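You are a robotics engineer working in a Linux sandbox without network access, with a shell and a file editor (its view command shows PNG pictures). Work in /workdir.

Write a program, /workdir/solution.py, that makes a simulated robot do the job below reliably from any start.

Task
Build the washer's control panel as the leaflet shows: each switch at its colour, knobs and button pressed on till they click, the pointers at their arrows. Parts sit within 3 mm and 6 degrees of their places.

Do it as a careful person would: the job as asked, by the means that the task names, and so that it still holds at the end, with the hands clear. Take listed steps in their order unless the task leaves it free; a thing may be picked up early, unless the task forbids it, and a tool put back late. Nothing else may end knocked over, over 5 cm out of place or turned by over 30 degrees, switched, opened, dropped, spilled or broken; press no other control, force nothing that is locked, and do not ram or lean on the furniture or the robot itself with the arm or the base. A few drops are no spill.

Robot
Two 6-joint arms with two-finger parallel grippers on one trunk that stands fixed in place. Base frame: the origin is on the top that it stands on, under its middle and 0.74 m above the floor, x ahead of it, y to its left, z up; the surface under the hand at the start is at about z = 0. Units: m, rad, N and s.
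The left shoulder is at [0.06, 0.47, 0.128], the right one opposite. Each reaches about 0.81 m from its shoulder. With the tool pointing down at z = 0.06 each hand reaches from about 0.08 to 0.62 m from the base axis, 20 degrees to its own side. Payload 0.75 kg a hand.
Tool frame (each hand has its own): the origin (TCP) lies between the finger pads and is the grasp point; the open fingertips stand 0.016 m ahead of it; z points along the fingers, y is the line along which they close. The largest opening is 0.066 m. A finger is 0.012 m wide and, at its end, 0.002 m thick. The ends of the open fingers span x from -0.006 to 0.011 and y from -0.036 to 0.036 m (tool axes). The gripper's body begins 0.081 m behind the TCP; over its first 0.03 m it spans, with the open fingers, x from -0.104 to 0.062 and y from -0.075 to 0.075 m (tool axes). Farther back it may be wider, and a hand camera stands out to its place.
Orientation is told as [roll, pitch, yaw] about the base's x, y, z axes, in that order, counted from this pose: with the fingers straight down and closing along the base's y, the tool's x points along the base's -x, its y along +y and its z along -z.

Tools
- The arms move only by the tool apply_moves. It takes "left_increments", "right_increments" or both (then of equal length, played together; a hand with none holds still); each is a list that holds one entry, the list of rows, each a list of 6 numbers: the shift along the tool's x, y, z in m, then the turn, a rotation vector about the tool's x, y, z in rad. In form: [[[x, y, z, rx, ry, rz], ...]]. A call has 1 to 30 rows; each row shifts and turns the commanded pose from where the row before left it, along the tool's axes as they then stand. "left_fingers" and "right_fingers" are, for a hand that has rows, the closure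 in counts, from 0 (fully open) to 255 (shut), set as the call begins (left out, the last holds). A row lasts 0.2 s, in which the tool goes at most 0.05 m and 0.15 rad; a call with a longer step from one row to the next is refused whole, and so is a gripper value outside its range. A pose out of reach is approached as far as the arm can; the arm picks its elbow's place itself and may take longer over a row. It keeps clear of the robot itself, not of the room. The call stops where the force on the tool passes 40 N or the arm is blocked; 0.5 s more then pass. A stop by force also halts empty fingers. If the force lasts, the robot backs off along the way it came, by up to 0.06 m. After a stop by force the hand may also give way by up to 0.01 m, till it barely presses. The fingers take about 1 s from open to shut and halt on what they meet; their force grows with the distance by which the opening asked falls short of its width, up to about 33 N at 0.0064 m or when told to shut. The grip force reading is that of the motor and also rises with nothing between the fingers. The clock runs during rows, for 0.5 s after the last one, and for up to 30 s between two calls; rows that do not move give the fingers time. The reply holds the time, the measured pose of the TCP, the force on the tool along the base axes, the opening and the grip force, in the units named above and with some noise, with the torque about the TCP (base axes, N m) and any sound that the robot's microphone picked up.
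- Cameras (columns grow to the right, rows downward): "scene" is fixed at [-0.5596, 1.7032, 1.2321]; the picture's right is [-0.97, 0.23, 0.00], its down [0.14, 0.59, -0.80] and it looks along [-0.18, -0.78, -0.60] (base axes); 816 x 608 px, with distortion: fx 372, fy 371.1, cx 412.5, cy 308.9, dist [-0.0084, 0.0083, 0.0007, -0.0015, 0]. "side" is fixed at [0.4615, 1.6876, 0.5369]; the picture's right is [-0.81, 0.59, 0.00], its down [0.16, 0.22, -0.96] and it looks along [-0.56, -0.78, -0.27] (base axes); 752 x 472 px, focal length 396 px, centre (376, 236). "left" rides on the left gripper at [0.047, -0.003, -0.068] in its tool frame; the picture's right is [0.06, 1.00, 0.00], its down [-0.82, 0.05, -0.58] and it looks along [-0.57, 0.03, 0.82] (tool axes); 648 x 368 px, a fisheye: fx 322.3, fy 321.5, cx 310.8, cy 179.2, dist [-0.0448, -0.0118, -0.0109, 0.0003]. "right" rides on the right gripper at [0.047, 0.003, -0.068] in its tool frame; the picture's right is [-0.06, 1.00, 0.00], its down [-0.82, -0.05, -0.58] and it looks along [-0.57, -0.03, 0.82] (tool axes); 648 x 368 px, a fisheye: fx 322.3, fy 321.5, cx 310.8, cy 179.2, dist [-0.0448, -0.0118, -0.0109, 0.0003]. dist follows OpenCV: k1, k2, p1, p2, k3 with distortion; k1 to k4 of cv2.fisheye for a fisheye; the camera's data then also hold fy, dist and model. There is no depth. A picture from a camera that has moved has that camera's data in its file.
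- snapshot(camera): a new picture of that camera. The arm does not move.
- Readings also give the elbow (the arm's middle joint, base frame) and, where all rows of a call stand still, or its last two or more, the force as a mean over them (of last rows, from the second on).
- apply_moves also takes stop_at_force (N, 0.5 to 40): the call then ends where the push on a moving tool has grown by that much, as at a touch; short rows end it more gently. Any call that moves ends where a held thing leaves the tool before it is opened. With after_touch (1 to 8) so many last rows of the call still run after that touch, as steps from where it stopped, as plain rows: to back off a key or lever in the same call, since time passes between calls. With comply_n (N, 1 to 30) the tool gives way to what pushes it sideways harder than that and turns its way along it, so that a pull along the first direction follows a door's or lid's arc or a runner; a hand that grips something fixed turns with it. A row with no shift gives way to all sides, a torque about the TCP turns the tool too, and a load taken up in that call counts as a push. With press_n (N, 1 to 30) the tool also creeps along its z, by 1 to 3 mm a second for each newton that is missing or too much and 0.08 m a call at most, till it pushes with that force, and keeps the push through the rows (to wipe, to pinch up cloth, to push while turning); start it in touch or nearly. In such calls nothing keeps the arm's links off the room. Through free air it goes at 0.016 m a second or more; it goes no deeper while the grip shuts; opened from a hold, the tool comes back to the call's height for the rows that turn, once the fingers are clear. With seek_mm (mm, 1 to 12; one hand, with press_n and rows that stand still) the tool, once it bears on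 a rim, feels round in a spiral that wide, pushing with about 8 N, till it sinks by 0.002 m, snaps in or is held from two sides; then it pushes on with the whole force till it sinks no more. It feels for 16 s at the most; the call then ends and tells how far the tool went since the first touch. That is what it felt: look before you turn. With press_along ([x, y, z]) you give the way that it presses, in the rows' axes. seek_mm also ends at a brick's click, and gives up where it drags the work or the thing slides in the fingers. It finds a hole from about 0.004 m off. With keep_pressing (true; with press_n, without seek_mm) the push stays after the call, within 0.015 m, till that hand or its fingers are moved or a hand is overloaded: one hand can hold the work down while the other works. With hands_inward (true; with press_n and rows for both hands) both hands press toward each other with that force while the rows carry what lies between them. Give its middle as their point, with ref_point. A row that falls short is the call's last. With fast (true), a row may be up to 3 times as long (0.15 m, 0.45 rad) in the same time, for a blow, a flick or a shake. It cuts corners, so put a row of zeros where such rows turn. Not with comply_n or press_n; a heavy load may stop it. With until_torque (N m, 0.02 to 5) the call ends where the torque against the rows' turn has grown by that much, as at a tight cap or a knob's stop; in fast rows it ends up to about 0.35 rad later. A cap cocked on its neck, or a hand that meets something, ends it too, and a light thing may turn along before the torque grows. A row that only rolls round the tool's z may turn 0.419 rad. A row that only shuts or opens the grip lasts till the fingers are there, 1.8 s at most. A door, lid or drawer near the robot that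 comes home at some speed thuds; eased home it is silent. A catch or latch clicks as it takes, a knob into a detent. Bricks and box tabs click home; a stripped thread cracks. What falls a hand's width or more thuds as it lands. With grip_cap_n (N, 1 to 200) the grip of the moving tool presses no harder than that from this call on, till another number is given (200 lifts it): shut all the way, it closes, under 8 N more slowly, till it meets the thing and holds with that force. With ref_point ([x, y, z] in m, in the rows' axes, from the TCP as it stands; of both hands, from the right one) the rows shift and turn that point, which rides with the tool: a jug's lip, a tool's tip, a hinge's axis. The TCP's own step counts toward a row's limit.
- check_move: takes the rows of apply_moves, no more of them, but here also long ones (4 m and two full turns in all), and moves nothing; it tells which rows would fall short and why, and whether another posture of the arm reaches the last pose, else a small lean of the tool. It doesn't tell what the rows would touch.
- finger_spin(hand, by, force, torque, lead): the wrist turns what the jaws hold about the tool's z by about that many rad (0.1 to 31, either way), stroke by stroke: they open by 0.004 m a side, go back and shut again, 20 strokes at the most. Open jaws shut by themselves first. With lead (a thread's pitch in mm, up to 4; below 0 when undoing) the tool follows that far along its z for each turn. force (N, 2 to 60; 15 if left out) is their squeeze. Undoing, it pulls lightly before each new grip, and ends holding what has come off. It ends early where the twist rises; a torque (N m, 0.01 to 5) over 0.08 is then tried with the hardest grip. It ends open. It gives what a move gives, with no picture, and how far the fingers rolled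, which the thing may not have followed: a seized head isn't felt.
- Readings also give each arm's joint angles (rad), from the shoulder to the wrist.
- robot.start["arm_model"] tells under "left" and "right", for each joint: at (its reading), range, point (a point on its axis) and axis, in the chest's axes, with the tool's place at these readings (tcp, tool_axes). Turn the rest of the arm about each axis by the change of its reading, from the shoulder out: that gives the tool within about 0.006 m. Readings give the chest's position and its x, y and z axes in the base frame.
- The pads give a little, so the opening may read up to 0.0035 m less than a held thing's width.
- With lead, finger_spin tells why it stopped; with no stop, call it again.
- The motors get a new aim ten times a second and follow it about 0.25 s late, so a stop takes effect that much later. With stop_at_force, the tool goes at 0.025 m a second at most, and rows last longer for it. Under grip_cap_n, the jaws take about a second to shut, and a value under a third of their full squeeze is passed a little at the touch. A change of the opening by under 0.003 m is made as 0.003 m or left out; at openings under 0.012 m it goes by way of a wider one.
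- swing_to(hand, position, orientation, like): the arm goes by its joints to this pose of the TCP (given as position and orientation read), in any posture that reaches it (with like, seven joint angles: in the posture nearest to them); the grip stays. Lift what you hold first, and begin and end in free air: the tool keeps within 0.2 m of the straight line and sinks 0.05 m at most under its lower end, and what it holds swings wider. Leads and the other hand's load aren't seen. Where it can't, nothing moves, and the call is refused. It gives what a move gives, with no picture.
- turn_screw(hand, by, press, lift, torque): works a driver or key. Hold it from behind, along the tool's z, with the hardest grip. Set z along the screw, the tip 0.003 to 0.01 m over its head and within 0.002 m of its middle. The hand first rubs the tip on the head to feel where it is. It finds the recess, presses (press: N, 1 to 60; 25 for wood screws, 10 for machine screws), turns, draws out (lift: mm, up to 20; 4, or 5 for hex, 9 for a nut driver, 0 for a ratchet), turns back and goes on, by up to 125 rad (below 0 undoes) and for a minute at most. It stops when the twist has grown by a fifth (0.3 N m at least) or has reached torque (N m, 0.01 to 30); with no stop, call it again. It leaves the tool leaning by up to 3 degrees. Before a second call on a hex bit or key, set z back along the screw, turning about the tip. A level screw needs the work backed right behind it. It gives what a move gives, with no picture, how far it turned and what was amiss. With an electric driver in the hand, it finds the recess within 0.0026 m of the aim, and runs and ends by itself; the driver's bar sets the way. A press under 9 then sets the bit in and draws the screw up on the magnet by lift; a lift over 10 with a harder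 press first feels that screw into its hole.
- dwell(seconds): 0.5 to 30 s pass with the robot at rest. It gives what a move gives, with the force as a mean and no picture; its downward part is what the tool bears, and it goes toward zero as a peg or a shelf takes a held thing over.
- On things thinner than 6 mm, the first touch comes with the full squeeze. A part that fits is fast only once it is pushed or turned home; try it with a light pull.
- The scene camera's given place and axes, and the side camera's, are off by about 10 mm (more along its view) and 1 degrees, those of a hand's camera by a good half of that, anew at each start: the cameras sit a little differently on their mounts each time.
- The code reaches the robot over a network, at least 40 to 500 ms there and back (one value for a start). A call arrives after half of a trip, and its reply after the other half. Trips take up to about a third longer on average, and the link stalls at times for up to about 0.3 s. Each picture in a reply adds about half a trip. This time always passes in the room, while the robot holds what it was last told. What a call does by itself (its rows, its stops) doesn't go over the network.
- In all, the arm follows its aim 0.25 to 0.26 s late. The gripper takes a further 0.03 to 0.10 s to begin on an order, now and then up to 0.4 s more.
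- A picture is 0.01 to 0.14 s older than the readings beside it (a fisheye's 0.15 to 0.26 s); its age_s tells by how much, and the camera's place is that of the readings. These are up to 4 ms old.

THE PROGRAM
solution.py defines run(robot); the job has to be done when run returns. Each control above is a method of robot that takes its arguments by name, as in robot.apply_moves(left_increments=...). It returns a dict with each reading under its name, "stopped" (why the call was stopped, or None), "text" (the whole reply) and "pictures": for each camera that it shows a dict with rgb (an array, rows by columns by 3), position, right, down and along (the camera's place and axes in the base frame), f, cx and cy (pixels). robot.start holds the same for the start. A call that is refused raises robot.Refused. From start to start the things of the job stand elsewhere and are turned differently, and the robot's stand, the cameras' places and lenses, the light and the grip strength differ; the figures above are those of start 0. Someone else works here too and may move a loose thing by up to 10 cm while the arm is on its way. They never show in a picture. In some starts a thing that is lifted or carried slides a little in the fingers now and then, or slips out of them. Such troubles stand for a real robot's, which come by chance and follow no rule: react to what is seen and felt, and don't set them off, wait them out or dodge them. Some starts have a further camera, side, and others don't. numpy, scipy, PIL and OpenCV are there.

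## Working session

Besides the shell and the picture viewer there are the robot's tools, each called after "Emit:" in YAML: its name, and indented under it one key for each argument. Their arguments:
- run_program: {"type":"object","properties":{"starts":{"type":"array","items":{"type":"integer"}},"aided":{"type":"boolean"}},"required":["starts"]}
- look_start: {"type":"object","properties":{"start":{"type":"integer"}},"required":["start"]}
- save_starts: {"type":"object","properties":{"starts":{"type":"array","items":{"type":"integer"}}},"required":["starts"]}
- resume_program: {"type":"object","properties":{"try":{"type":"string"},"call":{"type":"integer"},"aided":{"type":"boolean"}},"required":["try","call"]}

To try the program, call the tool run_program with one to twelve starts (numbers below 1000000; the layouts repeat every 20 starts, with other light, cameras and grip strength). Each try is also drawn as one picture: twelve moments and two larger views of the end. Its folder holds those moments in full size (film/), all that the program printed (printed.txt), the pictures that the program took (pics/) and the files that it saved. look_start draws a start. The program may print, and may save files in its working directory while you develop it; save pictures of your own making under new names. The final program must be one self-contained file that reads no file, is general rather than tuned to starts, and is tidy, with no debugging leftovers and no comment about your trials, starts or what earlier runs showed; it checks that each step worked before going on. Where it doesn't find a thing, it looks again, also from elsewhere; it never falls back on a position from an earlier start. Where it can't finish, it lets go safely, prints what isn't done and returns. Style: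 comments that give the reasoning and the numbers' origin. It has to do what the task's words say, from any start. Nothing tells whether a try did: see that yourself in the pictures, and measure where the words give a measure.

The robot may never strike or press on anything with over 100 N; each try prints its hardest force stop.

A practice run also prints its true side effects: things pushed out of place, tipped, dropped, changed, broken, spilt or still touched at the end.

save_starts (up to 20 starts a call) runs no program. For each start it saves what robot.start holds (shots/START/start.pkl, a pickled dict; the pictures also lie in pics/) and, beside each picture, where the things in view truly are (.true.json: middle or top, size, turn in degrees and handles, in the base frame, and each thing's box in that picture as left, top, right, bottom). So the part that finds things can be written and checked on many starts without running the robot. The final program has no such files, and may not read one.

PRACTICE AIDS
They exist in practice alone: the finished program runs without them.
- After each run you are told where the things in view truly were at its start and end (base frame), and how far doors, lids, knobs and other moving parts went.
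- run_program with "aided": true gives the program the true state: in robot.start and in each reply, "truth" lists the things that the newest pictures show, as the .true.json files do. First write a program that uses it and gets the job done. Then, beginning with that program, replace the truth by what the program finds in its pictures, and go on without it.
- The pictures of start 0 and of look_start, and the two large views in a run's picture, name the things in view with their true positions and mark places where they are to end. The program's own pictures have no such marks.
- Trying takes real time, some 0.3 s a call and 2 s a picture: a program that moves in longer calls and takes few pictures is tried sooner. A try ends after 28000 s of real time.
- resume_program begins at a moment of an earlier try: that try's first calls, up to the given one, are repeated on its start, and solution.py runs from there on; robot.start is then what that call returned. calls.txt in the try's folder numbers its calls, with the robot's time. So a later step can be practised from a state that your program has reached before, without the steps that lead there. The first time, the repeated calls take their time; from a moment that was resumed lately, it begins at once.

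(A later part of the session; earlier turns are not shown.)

```bash
cd /workdir && cat src/60_hand.py src/70_plan.py; cat exp/log.py
```

```text
# ---------------------------------------------------------------------------
# A hand with its camera
# ---------------------------------------------------------------------------

# At this height of the TCP, a held part passes 20 mm above the tallest thing on the bench.
ALOFT = 0.105
# Upper arm and forearm add up to 0.606 m. Toward that stretch the joints' friction shows as more
# and more force (24 N at 0.54 m, 33 N at 0.575 m), till the robot stops for it.
EASY_STRETCH, WORK_STRETCH, MOST_STRETCH = 0.5, 0.555, 0.585


def viewpoint(target, heading, elevation, distance):
    """The tool pose from which the camera looks at a point: toward a heading and so steeply down."""
    # With the tool upright the camera looks 55 degrees down, toward the tool's -x.
    axes = rot(Z * heading) @ rot(Y * (elevation - 55 * DEG)) @ DOWN
    return frame(target - axes @ (distance * np.array([-0.57, 0, 0.82]) + [0.047, 0, -0.068]), axes)


def aloft(pose):
    return raised(pose, max(0, ALOFT - pose[2, 3]))


class Hand(Arm):
    def __init__(self, robot, side):
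        super().__init__(robot, side)
        self.sign = 1 if side == "left" else -1
        picture = robot.start["pictures"][side]
        axes = rot(rotvec(np.transpose([picture["right"], picture["down"], picture["along"]])))
        self.cam_tool = self.mount = inverse(frame(picture["position"], axes)) @ self.tool
        self.balance = 1.0
        self.parked = False

    def reaches(self, pose, stretch=MOST_STRETCH):
        """Whether the arm gets there with some travel left in each joint and the wrist well bent."""
        joints = self.chain.solve(pose) if self.stretch(pose) < stretch else None
        if joints is None:
            return False
        joints = wrap(joints - self.offsets)
        low, high = self.chain.limits.T
        # Behind the right shoulder a towel rail stands out from the wall, as high as the elbow.
        elbow = carry(self.chain.links(joints)[1], self.chain.points[2])
        if elbow[0] < 0.1 and elbow[1] < -0.476:
            return False
        return bool(np.all((joints > low + 0.12) & (joints < high - 0.12)) and joints[4] > 0.3 and abs(joints[3]) < 1.4)

    def travel(self, pose, roomy=False):
        """Goes to a pose over the top of everything. Tells whether it got there."""
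        self.parked = False
        route = [aloft(self.tool), aloft(pose), pose]
        roll = self.joints_for(route[1])[5]
        # The hand's body sweeps 0.13 m, so near the mast or the leaflet it doesn't turn far.
        cramped = any(np.hypot(*each[:2, 3]) < 0.22 or each[0, 3] > 0.42 for each in route)
        if abs(roll - self.joints[5]) > 0.8 and (roomy or cramped):
            middle = self.joints_for(frame([0.3, 0.2 * self.sign, max(route[0][2, 3], route[1][2, 3])], DOWN))
            route[1:1] = [self.pose_at(np.r_[middle[:5], each]) for each in (self.joints[5], roll)]
        elif not self.reaches(frame((route[0] + route[1])[:3, 3] / 2, route[0][:3, :3]), np.inf):
            # The straight way comes too near the shoulder, so it goes round.
            route.insert(1, aloft(self.pose_at((self.joints_for(route[0]) + self.joints_for(route[1])) / 2)))
        last = self.tool
        for each in route:
            if np.abs(each - last).max() > 1e-9 and not self.move(each, 0.015 if last[2, 3] < ALOFT - 1e-6 else 0.035):
                return False
            last = each
        return True

    def go(self, pose, roomy=False):
        if not self.travel(pose, roomy):
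            raise Trouble(f"the {self.side} hand was stopped on its way")

    def park(self):
        """Goes to its own side, out of the other hand's way."""
        if not self.parked:
            self.parked = self.travel(frame([0.33, 0.36 * self.sign, 0.2], DOWN))

    def snapshot(self):
        return self.robot.snapshot(camera=self.side)["pictures"][self.side]

    def look(self):
        return View(self.snapshot(), self)

    def tune_camera(self):
        """Finds the colour cast from the bench's wood, and how the camera sits from the fingers' outline.

        Tells whether the outline was clear enough for that.
        """
        picture = self.snapshot()
        self.balance = 1.0
        view = View(picture, self)
        pixels = np.mgrid[5:view.rgb.shape[1]:6, 5:view.rgb.shape[0]:6].reshape(2, -1).T.astype(float)
        colours = view.sample(pixels[view.clear(0.3 * view.lens.rays(pixels))])
        colours = colours[colours.sum(1) > 0.6 * np.median(colours.sum(1))]
        warmth = (colours[:, 0] - colours[:, 2]) / (colours.sum(1) + 30)
        # Under white light the wood's red, green and blue stand as 1.12 to 1 to 0.81.
        self.balance = 140 * np.array([1.12, 1, 0.81]) / np.median(colours[warmth > np.percentile(warmth, 40)], axis=0)
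        image, fingers = Image(picture, self.balance), fingers_shape(self.width)
        best = best_of(Fit(image, fingers, nudged(self.mount, np.r_[x, y, 0, 0, 0, 0] * MM), self.mount,
                           weights(4.5, 0.5), (24, 16, 8, 4, 2, 2)) for x in (-5, 0, 5) for y in (-5, 0, 5))
        note("fingers", self.side, best.match, tw(twist_between(self.mount, best.pose)), self.balance * 100)  # dev
        if best.match > GOOD_MATCH:
            self.cam_tool = self.mount = best.pose
        return best.match > GOOD_MATCH


class Calibration:
    """Finds both arms' joint offsets from sightings of the chassis, which has to lie still and flat.

    A rest is one of the places where the chassis has lain.
    """

    def __init__(self, hands):
        self.hands = hands
        self.rests, self.sightings = [], []

    def count(self, hand):
        return sum(sighting[0] is hand for sighting in self.sightings)

    def add(self, fit, seat):
        """Takes in a sighting of the plate with that seat on the chassis, and gives the chassis's pose."""
        hand = fit.view.hand
        # Till a hand has three sightings, it places things up to 40 mm off.
        limit = 0.012 if self.count(hand) >= 3 else 0.06
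        if not self.rests or np.abs(carry(fit.place, ENDS) - carry(self.rests[-1], ENDS))[:, :2].max() > limit:
            self.moved(fit.place)
        # The readings' noise adds 0.25 mm and 0.08 degrees to what the picture leaves open.
        spread = np.linalg.inv(fit.information + weights(30, 10)) + np.linalg.inv(weights(0.25, 0.08))
        whiten = np.linalg.cholesky(np.linalg.inv(spread)).T
        self.sightings.append((hand, fit.view.joints, fit.pose, seat, whiten, len(self.rests) - 1))
        self.solve()
        return self.rests[-1]

    def moved(self, pose):
        self.rests.append(levelled(pose))

    def solve(self):
        guesses = list(self.rests)
        # The likely sizes of a hand's joint offsets and of its mount's error; then those of a rest's change.
        sizes = np.r_[np.array([1, 0.7, 0.7, 3, 3, 3]) * DEG, np.full(3, 0.5 * MM), np.full(3, 0.35 * DEG)]
        scale = np.r_[sizes, sizes, np.tile([0.05, 0.05, 0.3 * MM, 20 * DEG], len(guesses))]

        def misfit(unknowns):
            values = unknowns * scale
            for hand, own in zip(self.hands, values[:24].reshape(2, 12)):
                hand.offsets, hand.cam_tool = own[:6], nudged(hand.mount, own[6:])
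            self.rests = [upright(guess[:3, 3] * [1, 1, 0] + change[:3], yaw_of(guess) + change[3])
                          for guess, change in zip(guesses, values[24:].reshape(-1, 4))]
            errors = []
            for hand, joints, pose, seat, whiten, rest in self.sightings:
                cam_base = hand.cam_tool @ inverse(hand.pose_at(joints))
                error = whiten @ twist_between(pose, cam_base @ self.rests[rest] @ seat)
                # A wrong sighting must not pull hard.
                errors.append(error / (1 + error @ error / 30) ** 0.25)
            return np.concatenate([*errors, unknowns])

        start = np.zeros(len(scale))
        start[:24] = np.ravel([np.r_[hand.offsets, twist_between(hand.mount, hand.cam_tool)] for hand in self.hands]) / scale[:24]
        result = least_squares(misfit, start, max_nfev=6)
        misfit(result.x)
        note("calibrated", len(self.sightings), len(self.rests), "cost", result.cost, *[hand.offsets / DEG for hand in self.hands])  # dev


ENDS = np.array([[-0.14, 0, 0], [0.14, 0, 0]])


# ---------------------------------------------------------------------------
# Sliding the chassis into an arm's reach
#
# The chassis weighs more than the hands may carry, so a hand takes it by an end wall and slides
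# it. Places of the chassis are rows of x, y and yaw.
# ---------------------------------------------------------------------------

# The wall is held beside the switch, with the pads this high (mm).
HITCH = np.array([132.5, 27, 26])
# Friction acts at the corners, about this far from the middle.
FRICTION_RADIUS = 0.13
STRIDE = 0.015
# The hand's body needs so much room from the mast's axis.
MAST_ROOM = 0.135
# From the pads to the wrist.
HAND_LENGTH = 0.21


def spin(vectors, yaws):
    cos, sin = np.cos(yaws), np.sin(yaws)
    x, y = vectors[..., 0], vectors[..., 1]
    return np.stack([cos * x - sin * y, sin * x + cos * y], axis=-1)


def shortfall(hand, places, point, lean, tilt):
    """By how much (m) the hand misses working at a point of the chassis, or has to spare if below zero.

    It leans toward its shoulder by the tilt: along a direction of the chassis, or along any if that is None.
    """
    spot = places[:, :2] + spin(point, places[:, 2])
    away = spot - hand.chain.shoulder[:2]
    along = unit(away) if lean is None else spin(lean, places[:, 2])
    away = away - along * np.sign((along * away).sum(1, keepdims=True)) * HAND_LENGTH * np.sin(tilt)
    stretch = np.hypot(np.linalg.norm(away, axis=1), point[2] + HAND_LENGTH * np.cos(tilt) - hand.chain.shoulder[2])
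    return np.maximum(stretch - WORK_STRETCH, MAST_ROOM - np.linalg.norm(spot, axis=1))


def shortfalls(hand, places, parts, tilt):
    """The same for each of some parts at their seats. Only a round part can be held from any side."""
    return np.array([shortfall(hand, places, carry(part.seat @ part.grasps[0], PAD),
                               None if isinstance(part, Cap) else X, tilt) for part in parts])


def slid(places, hitch, shift):
    """The places after the hitch has been pulled by a small shift; the chassis follows like a trailer."""
    arm = spin(hitch, places[:, 2])
    turn = (arm[:, 0] * shift[..., 1] - arm[:, 1] * shift[..., 0]) / (FRICTION_RADIUS ** 2 + (arm ** 2).sum(1))
    yaws = places[:, 2] + turn
    return np.c_[places[:, :2] + arm + shift - spin(hitch, yaws), yaws]


def room(places, obstacles):
    """How far the chassis is from the nearest obstacle (rows of x and y), or from the bench's front and the leaflet."""
    local = np.abs(spin(obstacles - places[:, None, :2], -places[:, 2:])) - [0.14, 0.046]
    depth = np.abs(np.cos(places[:, 2])) * 0.14 + np.abs(np.sin(places[:, 2])) * 0.046
    return np.minimum(local.max(axis=2).min(axis=1), np.minimum(places[:, 0] - depth - 0.03, 0.49 - places[:, 0] - depth))


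def slides_from(places, hands, obstacles):
    """All free slides from some places. Yields them in batches: hand, hitch, origins, shifts and end places."""
    headings = spin(X * STRIDE, np.arange(24) * 15 * DEG)
    # A slide keeps 12 mm from everything, or at least gets no nearer than it began.
    needed = np.minimum(room(places, obstacles) - 1 * MM, 12 * MM)
    for hand, end, side in product(hands, (-1, 1), (-1, 1)):
        hitch = HITCH * [end, side, 1] * MM

        def held(rows):
            # Leaning in over the chassis, the fingers would hit a shaft; upright they may stand on either side.
            outward = side * (spin(Y, rows[:, 2]) * (hand.chain.shoulder[:2] - rows[:, :2])).sum(1) > 0
            return shortfall(hand, rows, hitch, Y, 0) * ~outward + shortfall(hand, rows, hitch, Y, TILTS.max()) * outward < 0

        origins = np.repeat(np.flatnonzero(held(places)), len(headings))
        shifts, ends = np.resize(headings, (len(origins), 2)), places[origins]
        for count in range(1, 15):
            ends = slid(ends, hitch, shifts)
            free = held(ends) & (room(ends, obstacles) > needed[origins])
            origins, shifts, ends = origins[free], shifts[free], ends[free]
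            if not len(ends):
                break
            yield hand, hitch, origins, shifts * count, ends


def plan_slides(place, worker, parts, hands, obstacles):
    """The fewest slides (hand, hitch, shift) after which the worker reaches the seats of all these parts.

    It is a beam search. If it finds no way, it gives the one that came nearest, and by how much that misses.
    """
    places, plans, lengths = place[None], [[]], np.zeros(1)
    nearest = (np.inf, [])
    for _ in range(4):
        batches = list(slides_from(places, hands, obstacles))
        if not batches:
            break
        owners = np.concatenate([np.full(len(batch[2]), index) for index, batch in enumerate(batches)])
        origins, shifts, ends = (np.concatenate([batch[column] for batch in batches]) for column in (2, 3, 4))
        gone = lengths[origins] + np.linalg.norm(shifts, axis=1)
        # The aim is 10 mm to spare; beyond that, the less the hand has to lean the better.
        miss = np.maximum(shortfalls(worker, ends, parts, TILTS.max()) + 0.01, 0).sum(axis=0)
        strain = np.maximum(shortfalls(worker, ends, parts, 9 * DEG) + 0.02, 0).max(axis=0)
        order = np.argsort(miss + 0.3 * strain + 0.02 * gone + 0.01 * (miss > 0))
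        # One from each coarse cell keeps the beam varied.
        firsts = np.unique((ends[order] / [0.025, 0.025, 12 * DEG]).round(), axis=0, return_index=True)[1]
        kept = order[np.sort(firsts)[:60]]
        plans = [plans[origins[index]] + [(*batches[owners[index]][:2], shifts[index])] for index in kept]
        places, lengths = ends[kept], gone[kept]
        if miss[kept[0]] < nearest[0] - 0.005 or miss[kept[0]] == 0:
            nearest = (miss[kept[0]], plans[0])
        if nearest[0] == 0:
            break
    return nearest




import pickle, time, traceback
np.set_printoptions(precision=1, suppress=True, linewidth=200)
REC = None
NOTES = None
def note(*a):
    global NOTES
    if NOTES is None: NOTES = open('notes.txt', 'w')
    print('[%d %.0f]' % (len(REC.log) - 1, REC.t) if REC else '', *['%.2f' % x if isinstance(x, float) else x for x in a], file=NOTES, flush=True)
def tw(t): return np.r_[t[:3] / MM, t[3:] / DEG]
def tpose(t):
    if 'fascia' in t['name']: return frame(t['centre'], rot(Z * t['yaw'] * DEG) @ rot(-X * t['tilt'] * DEG)) @ frame([0, 0, -0.0105])
    return upright([t['centre'][0], t['centre'][1], t['foot_top_z'][0]], t['yaw'] * DEG) @ frame([0, -0.0052 if 'switch' in t['name'] else 0, 0])
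def note_part(what, part, fit, *more):
    pose = part.pose if fit is None else fit.place
    if pose is None: return note(what, part.name, 'NOT FOUND')
    T = [t for t in REC.known() if part.name in t['name'] and 'tray' not in t['name']]
    t = min(T, key=lambda t: np.linalg.norm(tpose(t)[:3, 3] - pose[:3, 3]), default=None)
    note(what, part.name, *(['w%.2f n%d' % (fit.worth, fit.size)] if fit else []), (pose[:3, 3] * 1e3).round().astype(int), round(yaw_of(pose) / DEG),
         *(['err', tw(twist_between(tpose(t), pose)), 'tilt%d' % t['tilt']] if t else []), *more)
def note_move(arm, pose, step, free):
    REC.log[-1]['goal'] = (arm.side, pose, arm.tool, step, free, arm.learned.copy())


class Recorder:
    """Wraps the robot and keeps every reply."""
    def __init__(s, robot):
        global REC; REC = s
        s._robot = robot; s.start = robot.start; s.Refused = robot.Refused; s.log = []; s.tag = ''; s.t = 0; s.truth = []; s.old = {}; s.t0 = time.time()
        s.rec('start', {}, robot.start)
    def known(s): return [t for ts in s.old.values() for t in ts]
    def rec(s, name, kw, r):
        d = {k: v for k, v in r.items() if k != 'pictures'}; s.t = r.get('time_s', s.t)
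        if r.get('truth'):
            s.truth = r['truth']
            for n in {t['name'] for t in s.truth}:
                new = [t for t in s.truth if t['name'] == n]
                s.old[n] = new + ([t for t in s.old.get(n, []) if all(np.linalg.norm(np.subtract(t['centre'], u['centre'])) > 0.02 for u in new)] if n == 'small knob' and len(new) < 3 else [])
        d['pictures'] = {c: {**{k: v for k, v in p.items() if k != 'rgb'}, 'png': cv2.imencode('.jpg', np.ascontiguousarray(p['rgb']), [cv2.IMWRITE_JPEG_QUALITY, 98, cv2.IMWRITE_JPEG_SAMPLING_FACTOR, cv2.IMWRITE_JPEG_SAMPLING_FACTOR_444])[1].tobytes()} for c, p in r.get('pictures', {}).items()}
        s.log.append(dict(name=name, kw=kw, r=d, tag=s.tag))
        if r.get('heard'): note('HEARD', r['heard'])
    def __getattr__(s, name):
        def call(**kw):
            r = getattr(s._robot, name)(**kw); s.rec('snap' if name == 'snapshot' else name, kw, r); return r
        return call
    def save(s):
        pickle.dump(s.log, open('log.pkl', 'wb')); note('real', time.time() - s.t0, 'cpu', time.process_time())


_view_init = View.__init__
def _init(self, picture, hand):
    _view_init(self, picture, hand)
    REC.log[-1]['view'] = dict(side=hand.side, base_cam=self.base_cam, cam_tool=hand.cam_tool, width=hand.width, balance=hand.balance, joints=hand.joints)
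View.__init__ = _init
_run = run
def run(robot):
    try: _run(robot)
    except Exception:
        print(traceback.format_exc()[-900:]); note('CRASH', traceback.format_exc()); REC.save()
```

```bash
cd /workdir && sed -n 1,290p src/80_job.py
```

```text
# ---------------------------------------------------------------------------
# The job
# ---------------------------------------------------------------------------

# What the leaflet puts on each switch's shaft.
ON_SHAFTS = {"blue": "small knob", "red": "small knob", "black": "large knob", "yellow": "small knob", "green": "button"}
# The fingers open this much wider than the part that they take or let go of.
PLAY = 12 * MM
# Views of the chassis: heading (from the shoulder's), elevation, distance. Varied views calibrate best.
STUDY_VIEWS = [(0, 58, 0.25), (-55, 60, 0.2), (55, 60, 0.2), (-120, 55, 0.19), (120, 55, 0.19), (0, 75, 0.22),
               (0, 45, 0.22), (-35, 50, 0.3), (35, 50, 0.3), (0, 42, 0.33)]


def fixtures():
    """Points on the mast, the arms' feet, the wall and the leaflet, which leans back from x = 0.49 at the nearest."""
    ring = np.c_[spin(X, np.arange(12) * 30 * DEG), np.zeros(12)]
    mast = [0.035 * ring + Z * z for z in np.arange(0, 0.5, 0.02)]
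    feet = [0.06 * ring + [0.06, y, z] for y in (-0.47, 0.47) for z in np.arange(0, 0.2, 0.02)]
    leaflet = [[0.49 + 0.5 * z, y, z] for y in np.arange(-0.22, 0.33, 0.03) for z in np.arange(0.05, 0.28, 0.02)]
    wall = [[x, -0.6, z] for x in np.arange(0, 0.7, 0.03) for z in np.arange(0, 0.35, 0.03)]
    return np.concatenate([*mast, *feet, leaflet, wall])


def survey_poses(hand):
    """From these the camera sees its half of the bench, in three strips between the fingers."""
    return [viewpoint([x, y * hand.sign, 0], 0, 75 * DEG, 0.3) for x, y in [(0.32, 0.43), (0.3, 0.25), (0.26, 0.08)]]


def good(fit, least=GOOD_MATCH):
    return fit is not None and fit.worth > least


class Job:
    def __init__(self, robot):
        self.left, self.right = self.hands = [Hand(robot, side) for side in ("left", "right")]
        self.calibration = Calibration(self.hands)
        self.chassis, self.fascia = Chassis(), Fascia()
        self.switches = [Switch(colour) for colour in SLOTS]
        self.caps = [Cap(kind, colour) for colour, kind in ON_SHAFTS.items()]
        self.parts = [self.chassis, *self.switches, self.fascia, *self.caps]
        self.fixtures, self.rims = fixtures(), np.zeros((0, 3))

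    def do(self):
        """The switches lie on the left hand's side and the rest on the right's; the chassis goes to each in turn."""
        self.survey()
        covers = [self.fascia, *self.caps]
        for _ in range(3):
            missing = [switch for switch in self.switches if not switch.fitted]
            self.bring_chassis(self.left, missing)
            for switch in missing:
                self.install(self.left, switch)
            self.bring_chassis(self.right, covers)
            if self.inspect(self.right, self.switches):
                break
        else:
            raise Trouble("the switches don't stay in their pockets")
        for part in covers:
            self.install(self.right, part)
        self.inspect(self.right, covers)

    # -- What is where ------------------------------------------------------

    def use(self, hand):
        for other in self.hands:
            if other is not hand:
                other.park()

    def others(self, part):
        """The other things that stand on the bench; what is fitted to the chassis counts as one with it."""
        return [other for other in self.parts if other is not part and other.pose is not None
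                and (other is self.chassis or not other.fitted)]

    def obstacles(self, but=None):
        return np.concatenate([self.fixtures, self.rims] + [carry(part.pose, part.shape.points[::2]) for part in self.parts
                                                            if part is not but and part.pose is not None])

    def set_chassis(self, pose):
        for part in self.parts:
            if part.fitted:
                part.pose = pose @ part.seat

    def top_plate(self):
        """The panel's topmost plate, and its shape with what is fitted so far."""
        plate = self.fascia if self.fascia.fitted else self.chassis
        load = [(part.shape, (part.seat - plate.seat)[:3, 3]) for part in self.parts if part.fitted and part is not plate]
        return plate, plate.shape.bearing(load)

    def survey(self):
        """Looks over the whole bench, calibrates both hands on the chassis, and finds trays and parts."""
        views = {}
        for hand in self.hands:
            self.use(hand)
            if not any(hand.travel(pose) and hand.tune_camera() for pose in survey_poses(hand)):
                raise Trouble(f"the {hand.side} camera doesn't show its fingers")
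            views[hand] = [hand.look() for pose in survey_poses(hand) if hand.travel(pose)]
            for view in views[hand]:
                self.sight_chassis(view, BENCH)
            if self.chassis.pose is None:
                self.search(hand, self.chassis)
            self.study(hand, 6)
        for hand in self.hands:
            for view in views[hand]:
                view.place()
            sides = np.sort(np.array([0.15, 0.5]) * hand.sign)
            self.rims = np.concatenate([self.rims, tray_rim(views[hand], np.array([[0.22, 0.48], sides]).T)])
        # Large things come first, so that no part of them is taken for a small one.
        for part in [self.fascia, *self.switches, *sorted(self.caps, key=lambda cap: cap.name)]:
            hand = self.left if part in self.switches else self.right
            fit = best_of(fit for view in views[hand] for fit in part.spot(view, BENCH, self.others(part)))
            part.pose = fit.place if good(fit, 0.4) else None
            note_part("surveyed", part, fit)  # dev

    def sight_chassis(self, view, area):
        """Tells whether a view shows the chassis. If so, it adds to the calibration."""
        view.place()
        plate, shape = self.top_plate()
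        guesses = plate.guesses(view, area) if plate is self.chassis else []
        if plate.pose is not None:
            guesses.append(plate.pose)
        fit = best_of(view.fit(shape, guess, weights(15, 5), 9) for guess in guesses)
        note("sight", view.hand.side, fit and fit.match, fit and fit.size)  # dev
        # A sighting needs about a third of the chassis in view.
        if not good(fit, 0.55) or fit.size < 70:
            return False
        self.set_chassis(self.calibration.add(fit, plate.seat))
        note_part("sighted", self.chassis, None)  # dev
        return True

    def study(self, hand, count):
        """Takes so many sightings of the chassis, from different sides, and gives their views."""
        self.use(hand)
        hand.open_to(OPENING)
        views = []
        for turn, elevation, distance in STUDY_VIEWS:
            middle = self.chassis.pose[:3, 3]
            heading = np.arctan2(*(middle - hand.chain.shoulder)[1::-1]) + turn * DEG
            pose = viewpoint(middle, heading, elevation * DEG, distance)
            if hand.reaches(pose) and clearance(hand_shape(OPENING), pose, self.obstacles()) > 0.02 and hand.travel(pose):
                view = hand.look()
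                if self.sight_chassis(view, area_around(self.chassis.pose, 0.15)):
                    views.append(view)
            if len(views) == count:
                break
        if not views:
            self.search(hand, self.chassis)
        return views

    def search(self, hand, part):
        """Looks for a thing from above its last place, then all over the bench."""
        self.use(hand)
        hand.open_to(OPENING)
        targets = [] if part.pose is None else [part.pose[:3, 3] * [1, 1, 0]]
        targets += [np.array([x, y * hand.sign, 0]) for x in (0.36, 0.2) for y in (0.4, 0.25, 0.1, -0.05)]
        for turn in (0, 70, -70):
            for target in targets:
                heading = np.arctan2(*(target - hand.chain.shoulder)[1::-1]) + turn * DEG
                poses = [viewpoint(target, heading, elevation * DEG, 0.24) for elevation in (75, 60, 45)]
                pose = next((pose for pose in poses if hand.reaches(pose)
                             and clearance(hand_shape(OPENING), pose, self.obstacles(part)) > 0.02), None)
                if pose is None or not hand.travel(pose):
                    continue
                view = hand.look()
                if part is self.chassis:
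                    if self.sight_chassis(view, BENCH):
                        return
                    continue
                fit = best_of(part.spot(view, BENCH, self.others(part)))
                note_part("searched", part, fit)  # dev
                if good(fit):
                    part.pose = fit.place
                    return
        raise Trouble(f"the {part.name} is nowhere to be seen")

    # -- Sliding the chassis ------------------------------------------------

    def bring_chassis(self, worker, parts):
        """Slides the chassis, if need be, till the worker reaches the seats of these parts."""
        for slides in range(8):
            place = np.r_[self.chassis.pose[:2, 3], yaw_of(self.chassis.pose)]
            if shortfalls(worker, place[None], parts, TILTS.max()).max() < 0:
                if slides and worker is self.left:
                    self.study(worker, 3)
                return
            loose = [carry(part.pose, part.shape.points[::12]) for part in self.others(self.chassis)]
            points = np.concatenate([self.fixtures[:12], self.rims[::3], *loose])[:, :2]
            miss, plan = plan_slides(place, worker, parts, self.hands, points[np.abs(points[:, 1]) < 0.35])
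            note("plan", miss, [(hand.side, hitch * 1e3, shift * 1e3) for hand, hitch, shift in plan])  # dev
            if not plan:
                break
            try:
                self.slide(*plan[0])
            except Trouble as trouble:
                print("Sliding the chassis:", trouble)
                self.let_go(plan[0][0])
            self.study(plan[0][0], 1)
        raise Trouble(f"the chassis can't be brought within the {worker.side} hand's reach")

    def slide(self, hand, hitch, shift):
        def path():
            count = round(np.linalg.norm(shift) / STRIDE)
            start = np.r_[self.chassis.pose[:2, 3], yaw_of(self.chassis.pose)][None]
            places = accumulate(range(count), lambda rows, _: slid(rows, hitch, shift / count), initial=start)
            return [upright([*rows[0, :2], 0], rows[0, 2]) for rows in places]

        self.use(hand)
        width = self.chassis.width + PLAY
        grasps = [grasp_at(hitch / MM, turn * DEG, tilt) for turn in (90, -90) for tilt in TILTS]
        grasp = self.choose_grasp(hand, grasps, path()[::-3] + path()[:1], width, self.chassis)
        hand.open_to(OPENING)
        hand.go(aloft(self.chassis.pose @ grasp))
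        before = self.chassis.pose
        self.check_panel(hand.look())
        if np.abs(carry(before, ENDS) - carry(self.chassis.pose, ENDS)).max() > 0.01:
            raise Trouble("it has been moved")
        self.take_hold(hand, self.chassis, grasp)
        poses = [pose @ grasp for pose in path()]
        for pose in poses[::-2][-2::-1]:
            if not hand.move(pose, 8 * MM, free=False):
                raise Trouble("it is stuck")
            note("  sliding", tw(twist_between(pose, hand.tool)), hand.force, hand.width * 1e3)  # dev
        # The soft arm trails its command under the load, so the command has to go beyond the end.
        beyond = np.zeros(3)
        for _ in range(3):
            short = (poses[-1] - hand.tool)[:3, 3] * [1, 1, 0]
            if np.linalg.norm(short) > 4 * MM:
                beyond += 0.8 * short
                hand.move(frame(beyond) @ poses[-1], 8 * MM, free=False)
                note("  beyond", tw(twist_between(poses[-1], hand.tool)), hand.force, hand.width * 1e3)  # dev
        self.set_chassis(path()[-1])
        self.calibration.moved(self.chassis.pose)
        self.let_go(hand)

    # -- Taking and letting go ----------------------------------------------

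    def choose_grasp(self, hand, grasps, poses, width, part):
        """The grasp that suits best at all these poses of a part: least stretch and lean, and most room."""
        obstacles, shape = self.obstacles(part), hand_shape(width)
        if part is self.chassis:
            obstacles = np.concatenate([self.fixtures, self.rims])
        ranked = []
        for grasp in grasps:
            tools = np.array(poses) @ grasp
            stretch = hand.stretch(tools).max()
            # Leaning the camera down gives a flatter, poorer view than leaning it up.
            tilt = np.arcsin(grasp[2, 0]) / TILTS.max()
            cost = (max(stretch - EASY_STRETCH, 0) / 0.03) ** 2 + tilt ** 2 * (1 if tilt > 0 else 1.7)
            # What went wrong with one grasp may go well with another.
            cost += 2 * sum(np.linalg.norm(twist_between(grasp, other)[3:]) < 12 * DEG for other in part.failed_grasps)
            ranked.append((cost, grasp))
        best = (np.inf, None)
        for cost, grasp in sorted(ranked, key=lambda pair: pair[0]):
            if cost >= best[0]:
                break
            tools = [pose @ grasp for pose in poses]
            ends = tools[0], tools[-1]
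            if not (all(hand.reaches(tool, WORK_STRETCH + 0.02) for tool in tools)
                    and all(hand.reaches(aloft(tool), MOST_STRETCH + 0.008) for tool in ends)):
                continue
            rolls = [hand.joints_for(tool)[5] for tool in tools]
            if part is self.chassis and np.abs(np.diff(rolls)).max() > 2:
                continue
            gap = min(clearance(shape, tool, obstacles) for tool in tools)
            cost += (max(7 * MM - gap, 0) / (3 * MM)) ** 2 + 0.1 * np.ptp(rolls) + 0.05 * np.abs(rolls).max()
            if cost < best[0]:
                best = (cost, grasp)
                detail = (np.arcsin(grasp[2, 0]) / DEG, gap * 1e3, np.array(rolls)[[0, -1]], hand.stretch(np.array(ends)) * 1e3)  # dev
        if best[1] is None:
            raise Trouble(f"the {hand.side} hand can't get at the {part.name}")
        note("grasp", part.name, "cost", best[0], "tilt/gap/rolls/stretch", *detail)  # dev
        return best[1]

    def take_hold(self, hand, part, grasp):
        """Goes down from above a part and shuts the fingers on it."""
        target = part.pose @ grasp
        hand.open_to(part.width + PLAY)
        hand.move(raised(target, 0.025), 0.015)
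        for height in (15 * MM, 7 * MM, 2.5 * MM, 0):
            pose = raised(target, height)
            hand.ease(pose, carry(pose, PAD), free=height > 5 * MM)
            if hand.tool[2, 3] > pose[2, 3] + 4 * MM:
                raise Trouble("the fingers came down on something")
        note("  at grasp", tw(twist_between(target, hand.tool)))  # dev
        hand.open_to(0)
        part.grip = inverse(grasp)
        note("  closed", hand.width * 1e3, tw(twist_between(target, hand.tool)))  # dev
        self.check_hold(hand, part)

    def holds(self, hand, part):
        # The pads give by up to 3.5 mm.
        return -3.5 * MM < hand.width - part.width < 2 * MM
```

```bash
cd /workdir && sed -n 291,560p src/80_job.py; cat sim.py
```

```text
    def check_hold(self, hand, part):
        if not self.holds(hand, part):
            raise Trouble(f"the {part.name} isn't in the fingers")

    def let_go(self, hand):
        """Opens a little, without a jerk from the strained joints, and lifts the hand clear."""
        hand.relax()
        hand.open_to(min(hand.width + PLAY - 2 * MM, OPENING))
        hand.move(raised(hand.tool, 0.02), 6 * MM, free=False)
        hand.move(aloft(hand.tool), 0.02)
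        hand.open_to(OPENING)

    def pick(self, hand, part):
        """Takes a loose part so that it can be brought to its seat. Gives the grasp."""
        if part.pose is None:
            self.search(hand, part)
        for _ in range(5):
            grasp = self.choose_grasp(hand, part.grasps, [part.pose, self.chassis.pose @ part.seat], part.width + PLAY, part)
            hand.open_to(OPENING)
            hand.go(raised(part.pose @ grasp, 0.05))
            view, others = hand.look(), self.others(part)
            fit = best_of([part.fit_loose(view, part.pose, others), *part.spot(view, area_around(part.pose, 0.03), others)])
            note_part("hover", part, fit)  # dev
            if not good(fit):
                self.search(hand, part)
                continue
            change, part.pose = twist_between(part.pose, fit.place), fit.place
            # Otherwise the grasp was chosen for another pose, and the view was a poor one.
            if np.linalg.norm(change[:3]) < 0.01 and np.linalg.norm(change[3:]) < 15 * DEG:
                if not self.chassis.covers(part.pose, 0.01):
                    part.home = part.pose
                part.failed_grasps.append(grasp)
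                self.take_hold(hand, part, grasp)
                return grasp
        raise Trouble(f"the {part.name} couldn't be made out")

    def put_back(self, hand, part):
        """Sets a held part down where it lay at first, so that it can be taken afresh."""
        hand.relax()
        hand.go(raised(part.home, 0.015) @ inverse(part.grip), roomy=part is self.fascia)
        self.sink(hand, part, part.home, 0.015)
        part.pose = part.home

    # -- Fitting --------------------------------------------------------------

    def check_panel(self, view, held=()):
        """Brings the panel's pose up to date from a close view of its topmost plate."""
        plate, shape = self.top_plate()
        pose = levelled(self.chassis.pose) @ plate.seat
        starts = [frame(shift * MM) @ pose for shift in (0 * Z, 3 * X, -3 * X, 3 * Y, -3 * Y)]
        fit = best_of(view.fit(shape, pose, weights([3, 3, 0.8], [0.2, 0.2, 1]), 3, held, start) for start in starts)
        note_part("panel", plate, fit)  # dev
        if good(fit, 0.45):
            self.set_chassis(fit.place @ inverse(plate.seat))
        return good(fit, 0.45)

    def install(self, hand, part):
        self.use(hand)
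        for _ in range(6):
            try:
                if part is self.fascia:
                    self.preview(hand)
                self.insert(hand, part, self.pick(hand, part))
                self.let_go(hand)
                self.confirm(hand, part)
                return
            except Trouble as trouble:
                print(f"Fitting the {part.name}:", trouble)
                note("TROUBLE", part.name, trouble)  # dev
                self.recover(hand, part)
        raise Trouble(f"the {part.name} couldn't be fitted")

    def recover(self, hand, part):
        """Leaves the hand empty and clear, and the panel's pose freshly known."""
        if hand.closure == 255 and self.holds(hand, part):
            self.put_back(hand, part)
        elif hand.closure == 255:
            # It has slipped out, and will lie somewhere under the hand.
            part.pose = levelled(hand.tool @ part.grip, FLOOR)
            note("DROPPED", part.name, part.pose[:3, 3] * 1e3, hand.tool[2, 3] * 1e3)  # dev
        self.let_go(hand)

    def preview(self, hand):
        """A held fascia hides the chassis. So the hand looks first, from where it is going to be."""
        if self.fascia.pose is None:
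            self.search(hand, self.fascia)
        if self.chassis.covers(self.fascia.pose, 0):
            return
        seat = self.chassis.pose @ self.fascia.seat
        grasp = self.choose_grasp(hand, self.fascia.grasps, [self.fascia.pose, seat], self.fascia.width + PLAY, self.fascia)
        hand.open_to(OPENING)
        hand.go(raised(seat @ grasp, 0.03))
        if not self.check_panel(hand.look()):
            self.study(hand, 2)

    def see_held(self, hand, part, grasp):
        """Finds out how a part sits in the fingers, and where the panel under it is."""
        self.check_hold(hand, part)
        view = hand.look()
        fit = part.fit_held(view, hand.tool, grasp, part.grip)
        note_part("held", part, fit, tw(twist_between(hand.tool @ inverse(grasp), fit.place)))  # dev
        if good(fit, 0.35):
            part.grip = inverse(hand.tool) @ fit.place
        part.pose = hand.tool @ part.grip
        if part is not self.fascia:
            self.check_panel(view, [part])

    def insert(self, hand, part, grasp):
        """Brings a held part to its seat. If it lands on the rim, it is lifted, seen anew and aimed a little aside."""
        hover = 0.03 if part is self.fascia else part.rim + 0.014
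        hand.go(raised(self.chassis.pose @ part.seat, hover) @ grasp, roomy=part is self.fascia)
        hand.heard = ""
        for aside in [0 * X, 0 * X, X, -X, Y, -Y]:
            self.see_held(hand, part, grasp)
            seat = self.chassis.pose @ part.seat
            slip = twist_between(inverse(grasp), part.grip)
            if np.linalg.norm(slip[:3]) > 9 * MM or np.linalg.norm(slip[3:5]) > 12 * DEG:
                raise Trouble("it has slid in the fingers")
            aim = seat @ frame(0.9 * MM * aside)
            # It is stopped either by the rim or by the seat; half way between them tells which.
            if self.sink(hand, part, aim, self.line_up(hand, part, aim)) < part.rim / 2 or "snap" in hand.heard:
                break
            hand.relax()
            hand.move(raised(hand.tool, hover - (hand.tool @ part.grip - seat)[2, 3]), 6 * MM, free=False)
        else:
            raise Trouble("it doesn't go in")
        if isinstance(part, Cap):
            self.set_pointer(hand, part, grasp)
            self.press(hand, 4 * MM)

    def step(self, hand, part, pose, free):
        """Eases a held part to a pose. Gives by how much it is then off that pose, as a twist."""
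        if not hand.ease(pose @ inverse(part.grip), pose[:3, 3], free):
            self.check_hold(hand, part)
        offset = twist_between(pose, hand.tool @ part.grip)
        note("  z", pose[2, 3] * 1e3 - part.seat[2, 3] * 1e3, tw(offset), hand.force, hand.width * 1e3, hand.heard)  # dev
        return offset

    def line_up(self, hand, part, seat):
        """Brings a held part just above the rim of its seat, and gives its height above the seat there.

        Each step down is also a chance to aim better. They get shorter till the aim is good.
        """
        level = max((hand.tool @ part.grip - seat)[2, 3] - 3 * MM, part.rim + 8 * MM)
        hand.move(raised(seat, level) @ inverse(part.grip), 6 * MM)
        for _ in range(12):
            level -= np.clip((level - part.rim - 2 * MM) / 2.5, 0.3 * MM, 3 * MM)
            offset = self.step(hand, part, raised(seat, level), level > part.rim + 1.5 * MM)
            if level < part.rim + 4 * MM and np.hypot(*offset[:2]) < 0.4 * MM and abs(offset[5]) < 0.3 * DEG:
                break
        return level

    def sink(self, hand, part, seat, level):
        """Lowers a held part from a level above a seat till it is stopped, and gives its height then."""
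        behind = 0
        # The arm pushes with about 2 N for each millimetre that it stays behind.
        while behind < 2.5 * MM and level > -9 * MM:
            level -= 2 * MM
            behind = self.step(hand, part, raised(seat, level), False)[2]
        return level + behind

    def set_pointer(self, hand, part, grasp):
        """The click fixes a knob as it stands, so its pointer is checked just before."""
        for _ in range(3):
            if part.name == "button" or "snap" in hand.heard:
                return
            self.see_held(hand, part, grasp)
            turn = wrap(yaw_of(self.chassis.pose) - yaw_of(part.pose))
            note("  pointer", turn / DEG, tw(twist_between(self.chassis.pose @ part.seat, part.pose)))  # dev
            if abs(turn) < 2 * DEG:
                return
            hand.move(part.pose @ upright([0, 0, 0], turn) @ inverse(part.grip), free=False)

    def press(self, hand, way):
        """Pushes down, 2 N at a time, till the click comes or the hand has sunk by that way."""
        start = hand.tool[2, 3]
        # A knob clicks at about 15 N, within 1.5 mm.
        for _ in range(20):
            if "snap" in hand.heard or hand.force[2] > 32 or hand.tool[2, 3] < start - way or not hand.bear(2 * MM):
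                break
            note("  press", (hand.tool[2, 3] - start) * 1e3, hand.force, hand.width * 1e3, hand.heard)  # dev

    def push_home(self, hand, part):
        """Where the fingers slid down a knob before it clicked, their shut tips push on its top."""
        top = raised(self.chassis.pose @ part.seat, part.height)[:3, 3]
        pose = frame(top, hand.tool[:3, :3]) @ frame(-TIPS)
        hand.open_to(0)
        hand.move(raised(pose, 0.02), 0.015)
        for level in np.arange(12, -7, -2) * MM:
            hand.ease(raised(pose, level), top + level * Z, level > 7 * MM)
            if hand.tool[2, 3] > pose[2, 3] + level + 2.5 * MM:
                self.press(hand, 4 * MM)
                break
        hand.relax()
        hand.move(aloft(hand.tool), 0.015, free=False)
        hand.open_to(OPENING)

    def find_placed(self, view, part):
        """Where a view shows a part near its seat, as a twist from the seat; or None."""
        if part is not self.fascia:
            self.check_panel(view, [] if part.fitted else [part])
        seat = self.chassis.pose @ part.seat
        fit = part.fit_placed(view, seat, [each for each in self.parts if each.fitted and each is not part])
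        note_part("CONFIRM", part, fit, tw(twist_between(seat, fit.place)))  # dev
        return twist_between(seat, fit.place) if good(fit, 0.35) else None

    def confirm(self, hand, part):
        """Checks by eye and ear that a part sits in its place, and counts it to the panel."""
        part.pose = self.chassis.pose @ part.seat
        offset = self.find_placed(hand.look(), part)
        if offset is not None:
            part.pose = nudged(self.chassis.pose @ part.seat, offset)
        if isinstance(part, Cap):
            if "snap" not in hand.heard and offset is not None and abs(offset[5]) < 5 * DEG:
                self.push_home(hand, part)
            # After its click a knob must never be pulled: it would bring switch and fascia with it.
            if "snap" not in hand.heard:
                raise Trouble("it doesn't click")
        elif offset is None or not seated(part, offset):
            raise Trouble("it doesn't sit in its place")
        part.fitted = True
        self.set_chassis(self.chassis.pose)

    def inspect(self, hand, parts):
        """Looks the panel over from several sides. Tells whether each of the parts was seen in its seat."""
        unseen = list(parts)
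        for view in self.study(hand, 3):
            view.place()
            offsets = {part: self.find_placed(view, part) for part in unseen}
            unseen = [part for part, offset in offsets.items() if offset is None or not seated(part, offset)]
        note("INSPECTED, unseen:", [part.name for part in unseen])  # dev
        for part in unseen:
            part.fitted = False
        return not unseen


def seated(part, offset):
    """Whether a part at this twist from its seat is in. It has 1 mm of play, and the pictures add as much again."""
    ends = carry(frame(offset[:3], rot(offset[3:])), np.outer([-1, 1], X) * part.half[0])
    turn = np.linalg.norm(offset[3:] * [1, 1, part.name != "button"])
    return np.hypot(*offset[:2]) < 2.5 * MM and ends[:, 2].max() < (2 if isinstance(part, Fascia) else 3.5) * MM and turn < 6 * DEG


def run(robot):
    robot = Recorder(robot)  # dev
    job = Job(robot)
    try:
        job.do()
    except Trouble as trouble:
        print("Stopped:", trouble)
    for hand in job.hands:
        hand.park()
    missing = [part.name for part in job.parts if not part.fitted]
    print("Not fitted: " + ", ".join(missing) if missing else "The panel is built.")
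    robot.save()  # dev
"""A rough stand-in: soft joints, parts that follow the fingers, and crude rendered pictures. Catches slips of the pen."""
import pickle,sys,json,glob,os
exec(open('/workdir/solution.py').read())
sys.path.insert(0,'/workdir'); import lay
COL=dict(blue=(30,60,150),red=(160,30,30),black=(25,25,25),yellow=(190,160,30),green=(40,120,50))
def faces(lo,hi):
    b=np.array([lo,hi],float)*MM; F=[]
    for a in range(3):
        for i in(0,1):
            q=np.zeros((4,3)); q[:,a]=b[i,a]; q[:,(a+1)%3]=b[[0,1,1,0],(a+1)%3]; q[:,(a+2)%3]=b[[0,0,1,1],(a+2)%3]; F.append((q,np.eye(3)[a]*(2*i-1)))
    return F
def cyl(c,r,z0,z1,r1=None):
    A=np.arange(25)*15*DEG; ring=lambda r,z:np.c_[c[0]+r*np.cos(A),c[1]+r*np.sin(A),np.full(25,z)]*MM
    a,b=ring(r,z0),ring(r1 or r,z1)
    return [(np.array([a[i],a[i+1],b[i+1],b[i]]),unit([np.cos(A[i]+.13),np.sin(A[i]+.13),1. if r1 else 0])) for i in range(24)]+[(b[:24],Z)]
def flat(P,z): return [(np.c_[np.array(P,float),np.full(len(P),z)]*MM,Z)]
def mesh(n):
    if 'tray' in n: return [(faces((-124,-154,0),(124,154,4)),(150,143,116))]
    if 'switch' in n:
        c=n.split()[0]; h=switch_half_width(c)
        return [(faces((-6.2,11.7,2),(6.2,22.2,2.8)),(190,160,50)),(faces((-h,-11.7,0),(h,11.7,22.3)),COL[c]),(cyl((0,0),4.3,22.3,29.4),(120,110,70)),(cyl((0,0),2.9,29.4,42),(170,170,170))]
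    if 'chassis' in n:
        M=[(faces((-138,-45.8,0),(138,45.8,7)),(95,98,104))]
        for c,x in SLOTS.items():
            h=switch_half_width(c)+.4; M.append((flat([(x-h,-39.9),(x+h,-39.9),(x+h,-22),(x-h,-22)],7),COL[c]))
            h+=3.4; M+=[(flat([(x-h,-15.7),(x+h,-15.7),(x+h,15.7),(x-h,15.7)],15),(150,150,155)),(flat([(x-h+2.5,-13),(x+h-2.5,-13),(x+h-2.5,13),(x-h+2.5,13)],15),(80,82,88))]
        for s in(-1,1): M+=[(faces((s*132.5-5.2,-39.7,7),(s*132.5+5.2,39.7,34)),(110,114,125)),(cyl((s*132,0),3,34,42),(60,60,60))]
        return M
    if 'fascia' in n:
        M=[(faces((-139.8,-41.8,0),(139.8,41.8,3)),(150,155,170))]
        for c,x in SLOTS.items():
            M.append((cyl((x,0),5.15,3,3)[-1:],(30,30,30)))
            if c!='green': M.append((flat([(x,21),(x+3.9,28.3),(x-3.9,28.3)],3),(30,120,125)))
        return M+[(cyl((s*132,0),3.2,3,3)[-1:],(30,30,30)) for s in(-1,1)]+[(faces((-139.8,36,3),(139.8,41.8,21)),(150,155,170))]
    r,h=CAPS[[k for k in CAPS if k in n][0]]; col=(30,120,125) if 'button' in n else (125,130,142)
    return [(cyl((0,0),r,0,h-3)[:-1]+cyl((0,0),r,h-3,h-1,r-2),col)]+([] if 'button' in n else [(flat([(-1.5,1),(1.5,1),(1.5,r-1),(-1.5,r-1)],h-.7),(30,120,125))])
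class Fake:
    class Refused(Exception): pass
    def __init__(s,st):
        s.start=pickle.load(open(f'/workdir/shots/{st}/start.pkl','rb')); s.start['truth']=lay.layout(st); s.t=0
        s.things=[dict(name=t['name'],T=tpose(t),mesh=mesh(t['name']),on=None) for t in s.start['truth'] if any(k in t['name'] for k in('tray','switch','knob','button','chassis','fascia'))]
        s.r={k:v for k,v in s.start.items() if k!='truth'}; s.arms={h:Hand(s,h) for h in('left','right')}; s.held={}; s.pics=0
        for a in s.arms.values(): a.cmd=a.chain.forward(a.aim)
    def apply_moves(s,**kw):
        out={}
        for h,a in s.arms.items():
            rows=kw.get(h+'_increments',[[]])[0]; assert len(rows)<=30; s.t+=.2*len(rows)+.4
            if rows:
                a.width=OPENING*(1-kw[h+'_fingers']/255)
                if h in s.held and a.width>s.held[h][2]:
                    t=s.held.pop(h)[0]
                    if 'chassis' not in t['name']: t['on']=inverse(s.chassis()['T'])@t['T']
                if h not in s.held and a.width<.001:
                    for t in s.things:
                        n=t['name']; p=carry(inverse(t['T'])@a.tool,PAD)
                        w=.0104 if 'chassis' in n and abs(abs(p[0])-.1325)<.006 else .0058 if 'fascia' in n and abs(p[1]-.039)<.006 and p[2]<.02 and abs(p[0])<.1 else None
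                        if np.hypot(*p[:2])<.005 and p[2]<.024 and 'tray' not in n and 'chassis' not in n and 'fascia' not in n: w=.0234 if 'switch' in n else 2*MM*CAPS[[k for k in CAPS if k in n][0]][0]
                        if w: s.held[h]=(t,inverse(a.tool)@t['T'],w); t['on']=None
                if h in s.held: a.width=s.held[h][2]-.0005
            for r in rows:
                assert np.linalg.norm(r[:3])<=0.05 and np.linalg.norm(r[3:])<=0.15,r
                a.cmd=nudged(a.cmd,np.array(r)); q=a.chain.refine(a.cmd,a.joints)
                if q is None or np.any(q<a.chain.limits[:,0]) or np.any(q>a.chain.limits[:,1]): note('OUT OF REACH',h,q); continue
                b,f=a.leads(a.joints)*1.1; a.joints=np.clip(a.joints,q-f,q-b)
                if h in s.held:
                    t,g,w=s.held[h]; T=a.tool@g; n=t['name']; c=s.chassis()['T']; p=(inverse(c)@T)[:3,3]
                    if 'chassis' in n: T=upright(T[:3,3]*[1,1,0],yaw_of(T))
                    else:
                        z=.007 if 'switch' in n else .034 if 'fascia' in n else .038
                        if abs(p[0])<.13 and abs(p[1])<.02 and p[2]<z:
                            if p[2]<z-.006 and z>.035: out['heard']='snap'
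                            a.joints=a.chain.refine(raised(a.tool,z-p[2]),a.joints); T=a.tool@g
                    t['T']=T
            T=a.tool
            s.r[h+'_position']=T[:3,3]; s.r[h+'_orientation']=Rotation.from_matrix(T[:3,:3]@DOWN).as_euler('xyz'); s.r[h+'_joint angles']=np.insert(a.joints,2,0); s.r[h+'_gripper_width']=a.width
        for t in s.things:
            if t['on'] is not None: t['T']=s.chassis()['T']@t['on']
        return {**s.r,'pictures':{},'stopped':None,'time_s':s.t,**out}
    def chassis(s): return [t for t in s.things if 'chassis' in t['name']][0]
    def snapshot(s,camera):
        a=s.arms[camera]; p=dict(s.start['pictures'][camera]); L=Lens(p); C=a.cam_tool@inverse(a.tool); im=np.zeros((368,648,3),np.uint8); im[:]=(157,140,113); s.pics+=1
        def poly(P,col):
            P=np.concatenate([np.linspace(u,v,2+int(np.linalg.norm(u-v)/.006))[:-1] for u,v in zip(P,np.roll(P,-1,0))])
            if P[:,2].max()>0.02: cv2.fillPoly(im,[(L.pixels(P)*16).round().astype(np.int32)],tuple(map(float,col)),cv2.LINE_AA,4)
        for t in sorted(s.things,key=lambda t:-1 if 'tray' in t['name'] else t['T'][2,3]):
            T=C@t['T']
            for F,col in t['mesh']:
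                for q,n in F:
                    q=carry(T,q)
                    if (T[:3,:3]@n)@q[0]<0: poly(q,np.array(col)*(0.75+0.25*(t['T'][:3,:3]@n)@[.4,.25,1]))
        for sd in(-1,1): poly(carry(a.cam_tool,np.array([(x-.7,sd*(a.width/MM/2+y),z) for x,y,z in((-1,-.26,16),(9.26,-.26,16),(9.26,2.25,16),(16.4,16.85,-19),(10,40,-45),(-25,40,-55),(-25,6.4,-55),(-18.3,4.63,-34))])*MM),(15,15,15))
        p['rgb']=im
        truth=[dict(name=t['name'],centre=(t['T']@frame([0,.0052 if 'switch' in t['name'] else 0,.0105 if 'fascia' in t['name'] else 0]))[:3,3].tolist(),yaw=yaw_of(t['T'])/DEG,tilt=0,foot_top_z=[t['T'][2,3],0]) for t in s.things]
        return dict(text='',pictures={camera:p},truth=truth,stopped=None)
os.makedirs('/tmp/sim'+sys.argv[1],exist_ok=True); os.chdir('/tmp/sim'+sys.argv[1])
f=Fake(int(sys.argv[1])); run(f); print(sys.argv[1],'time',f.t,'pictures',f.pics,'cpu',time.process_time())
```

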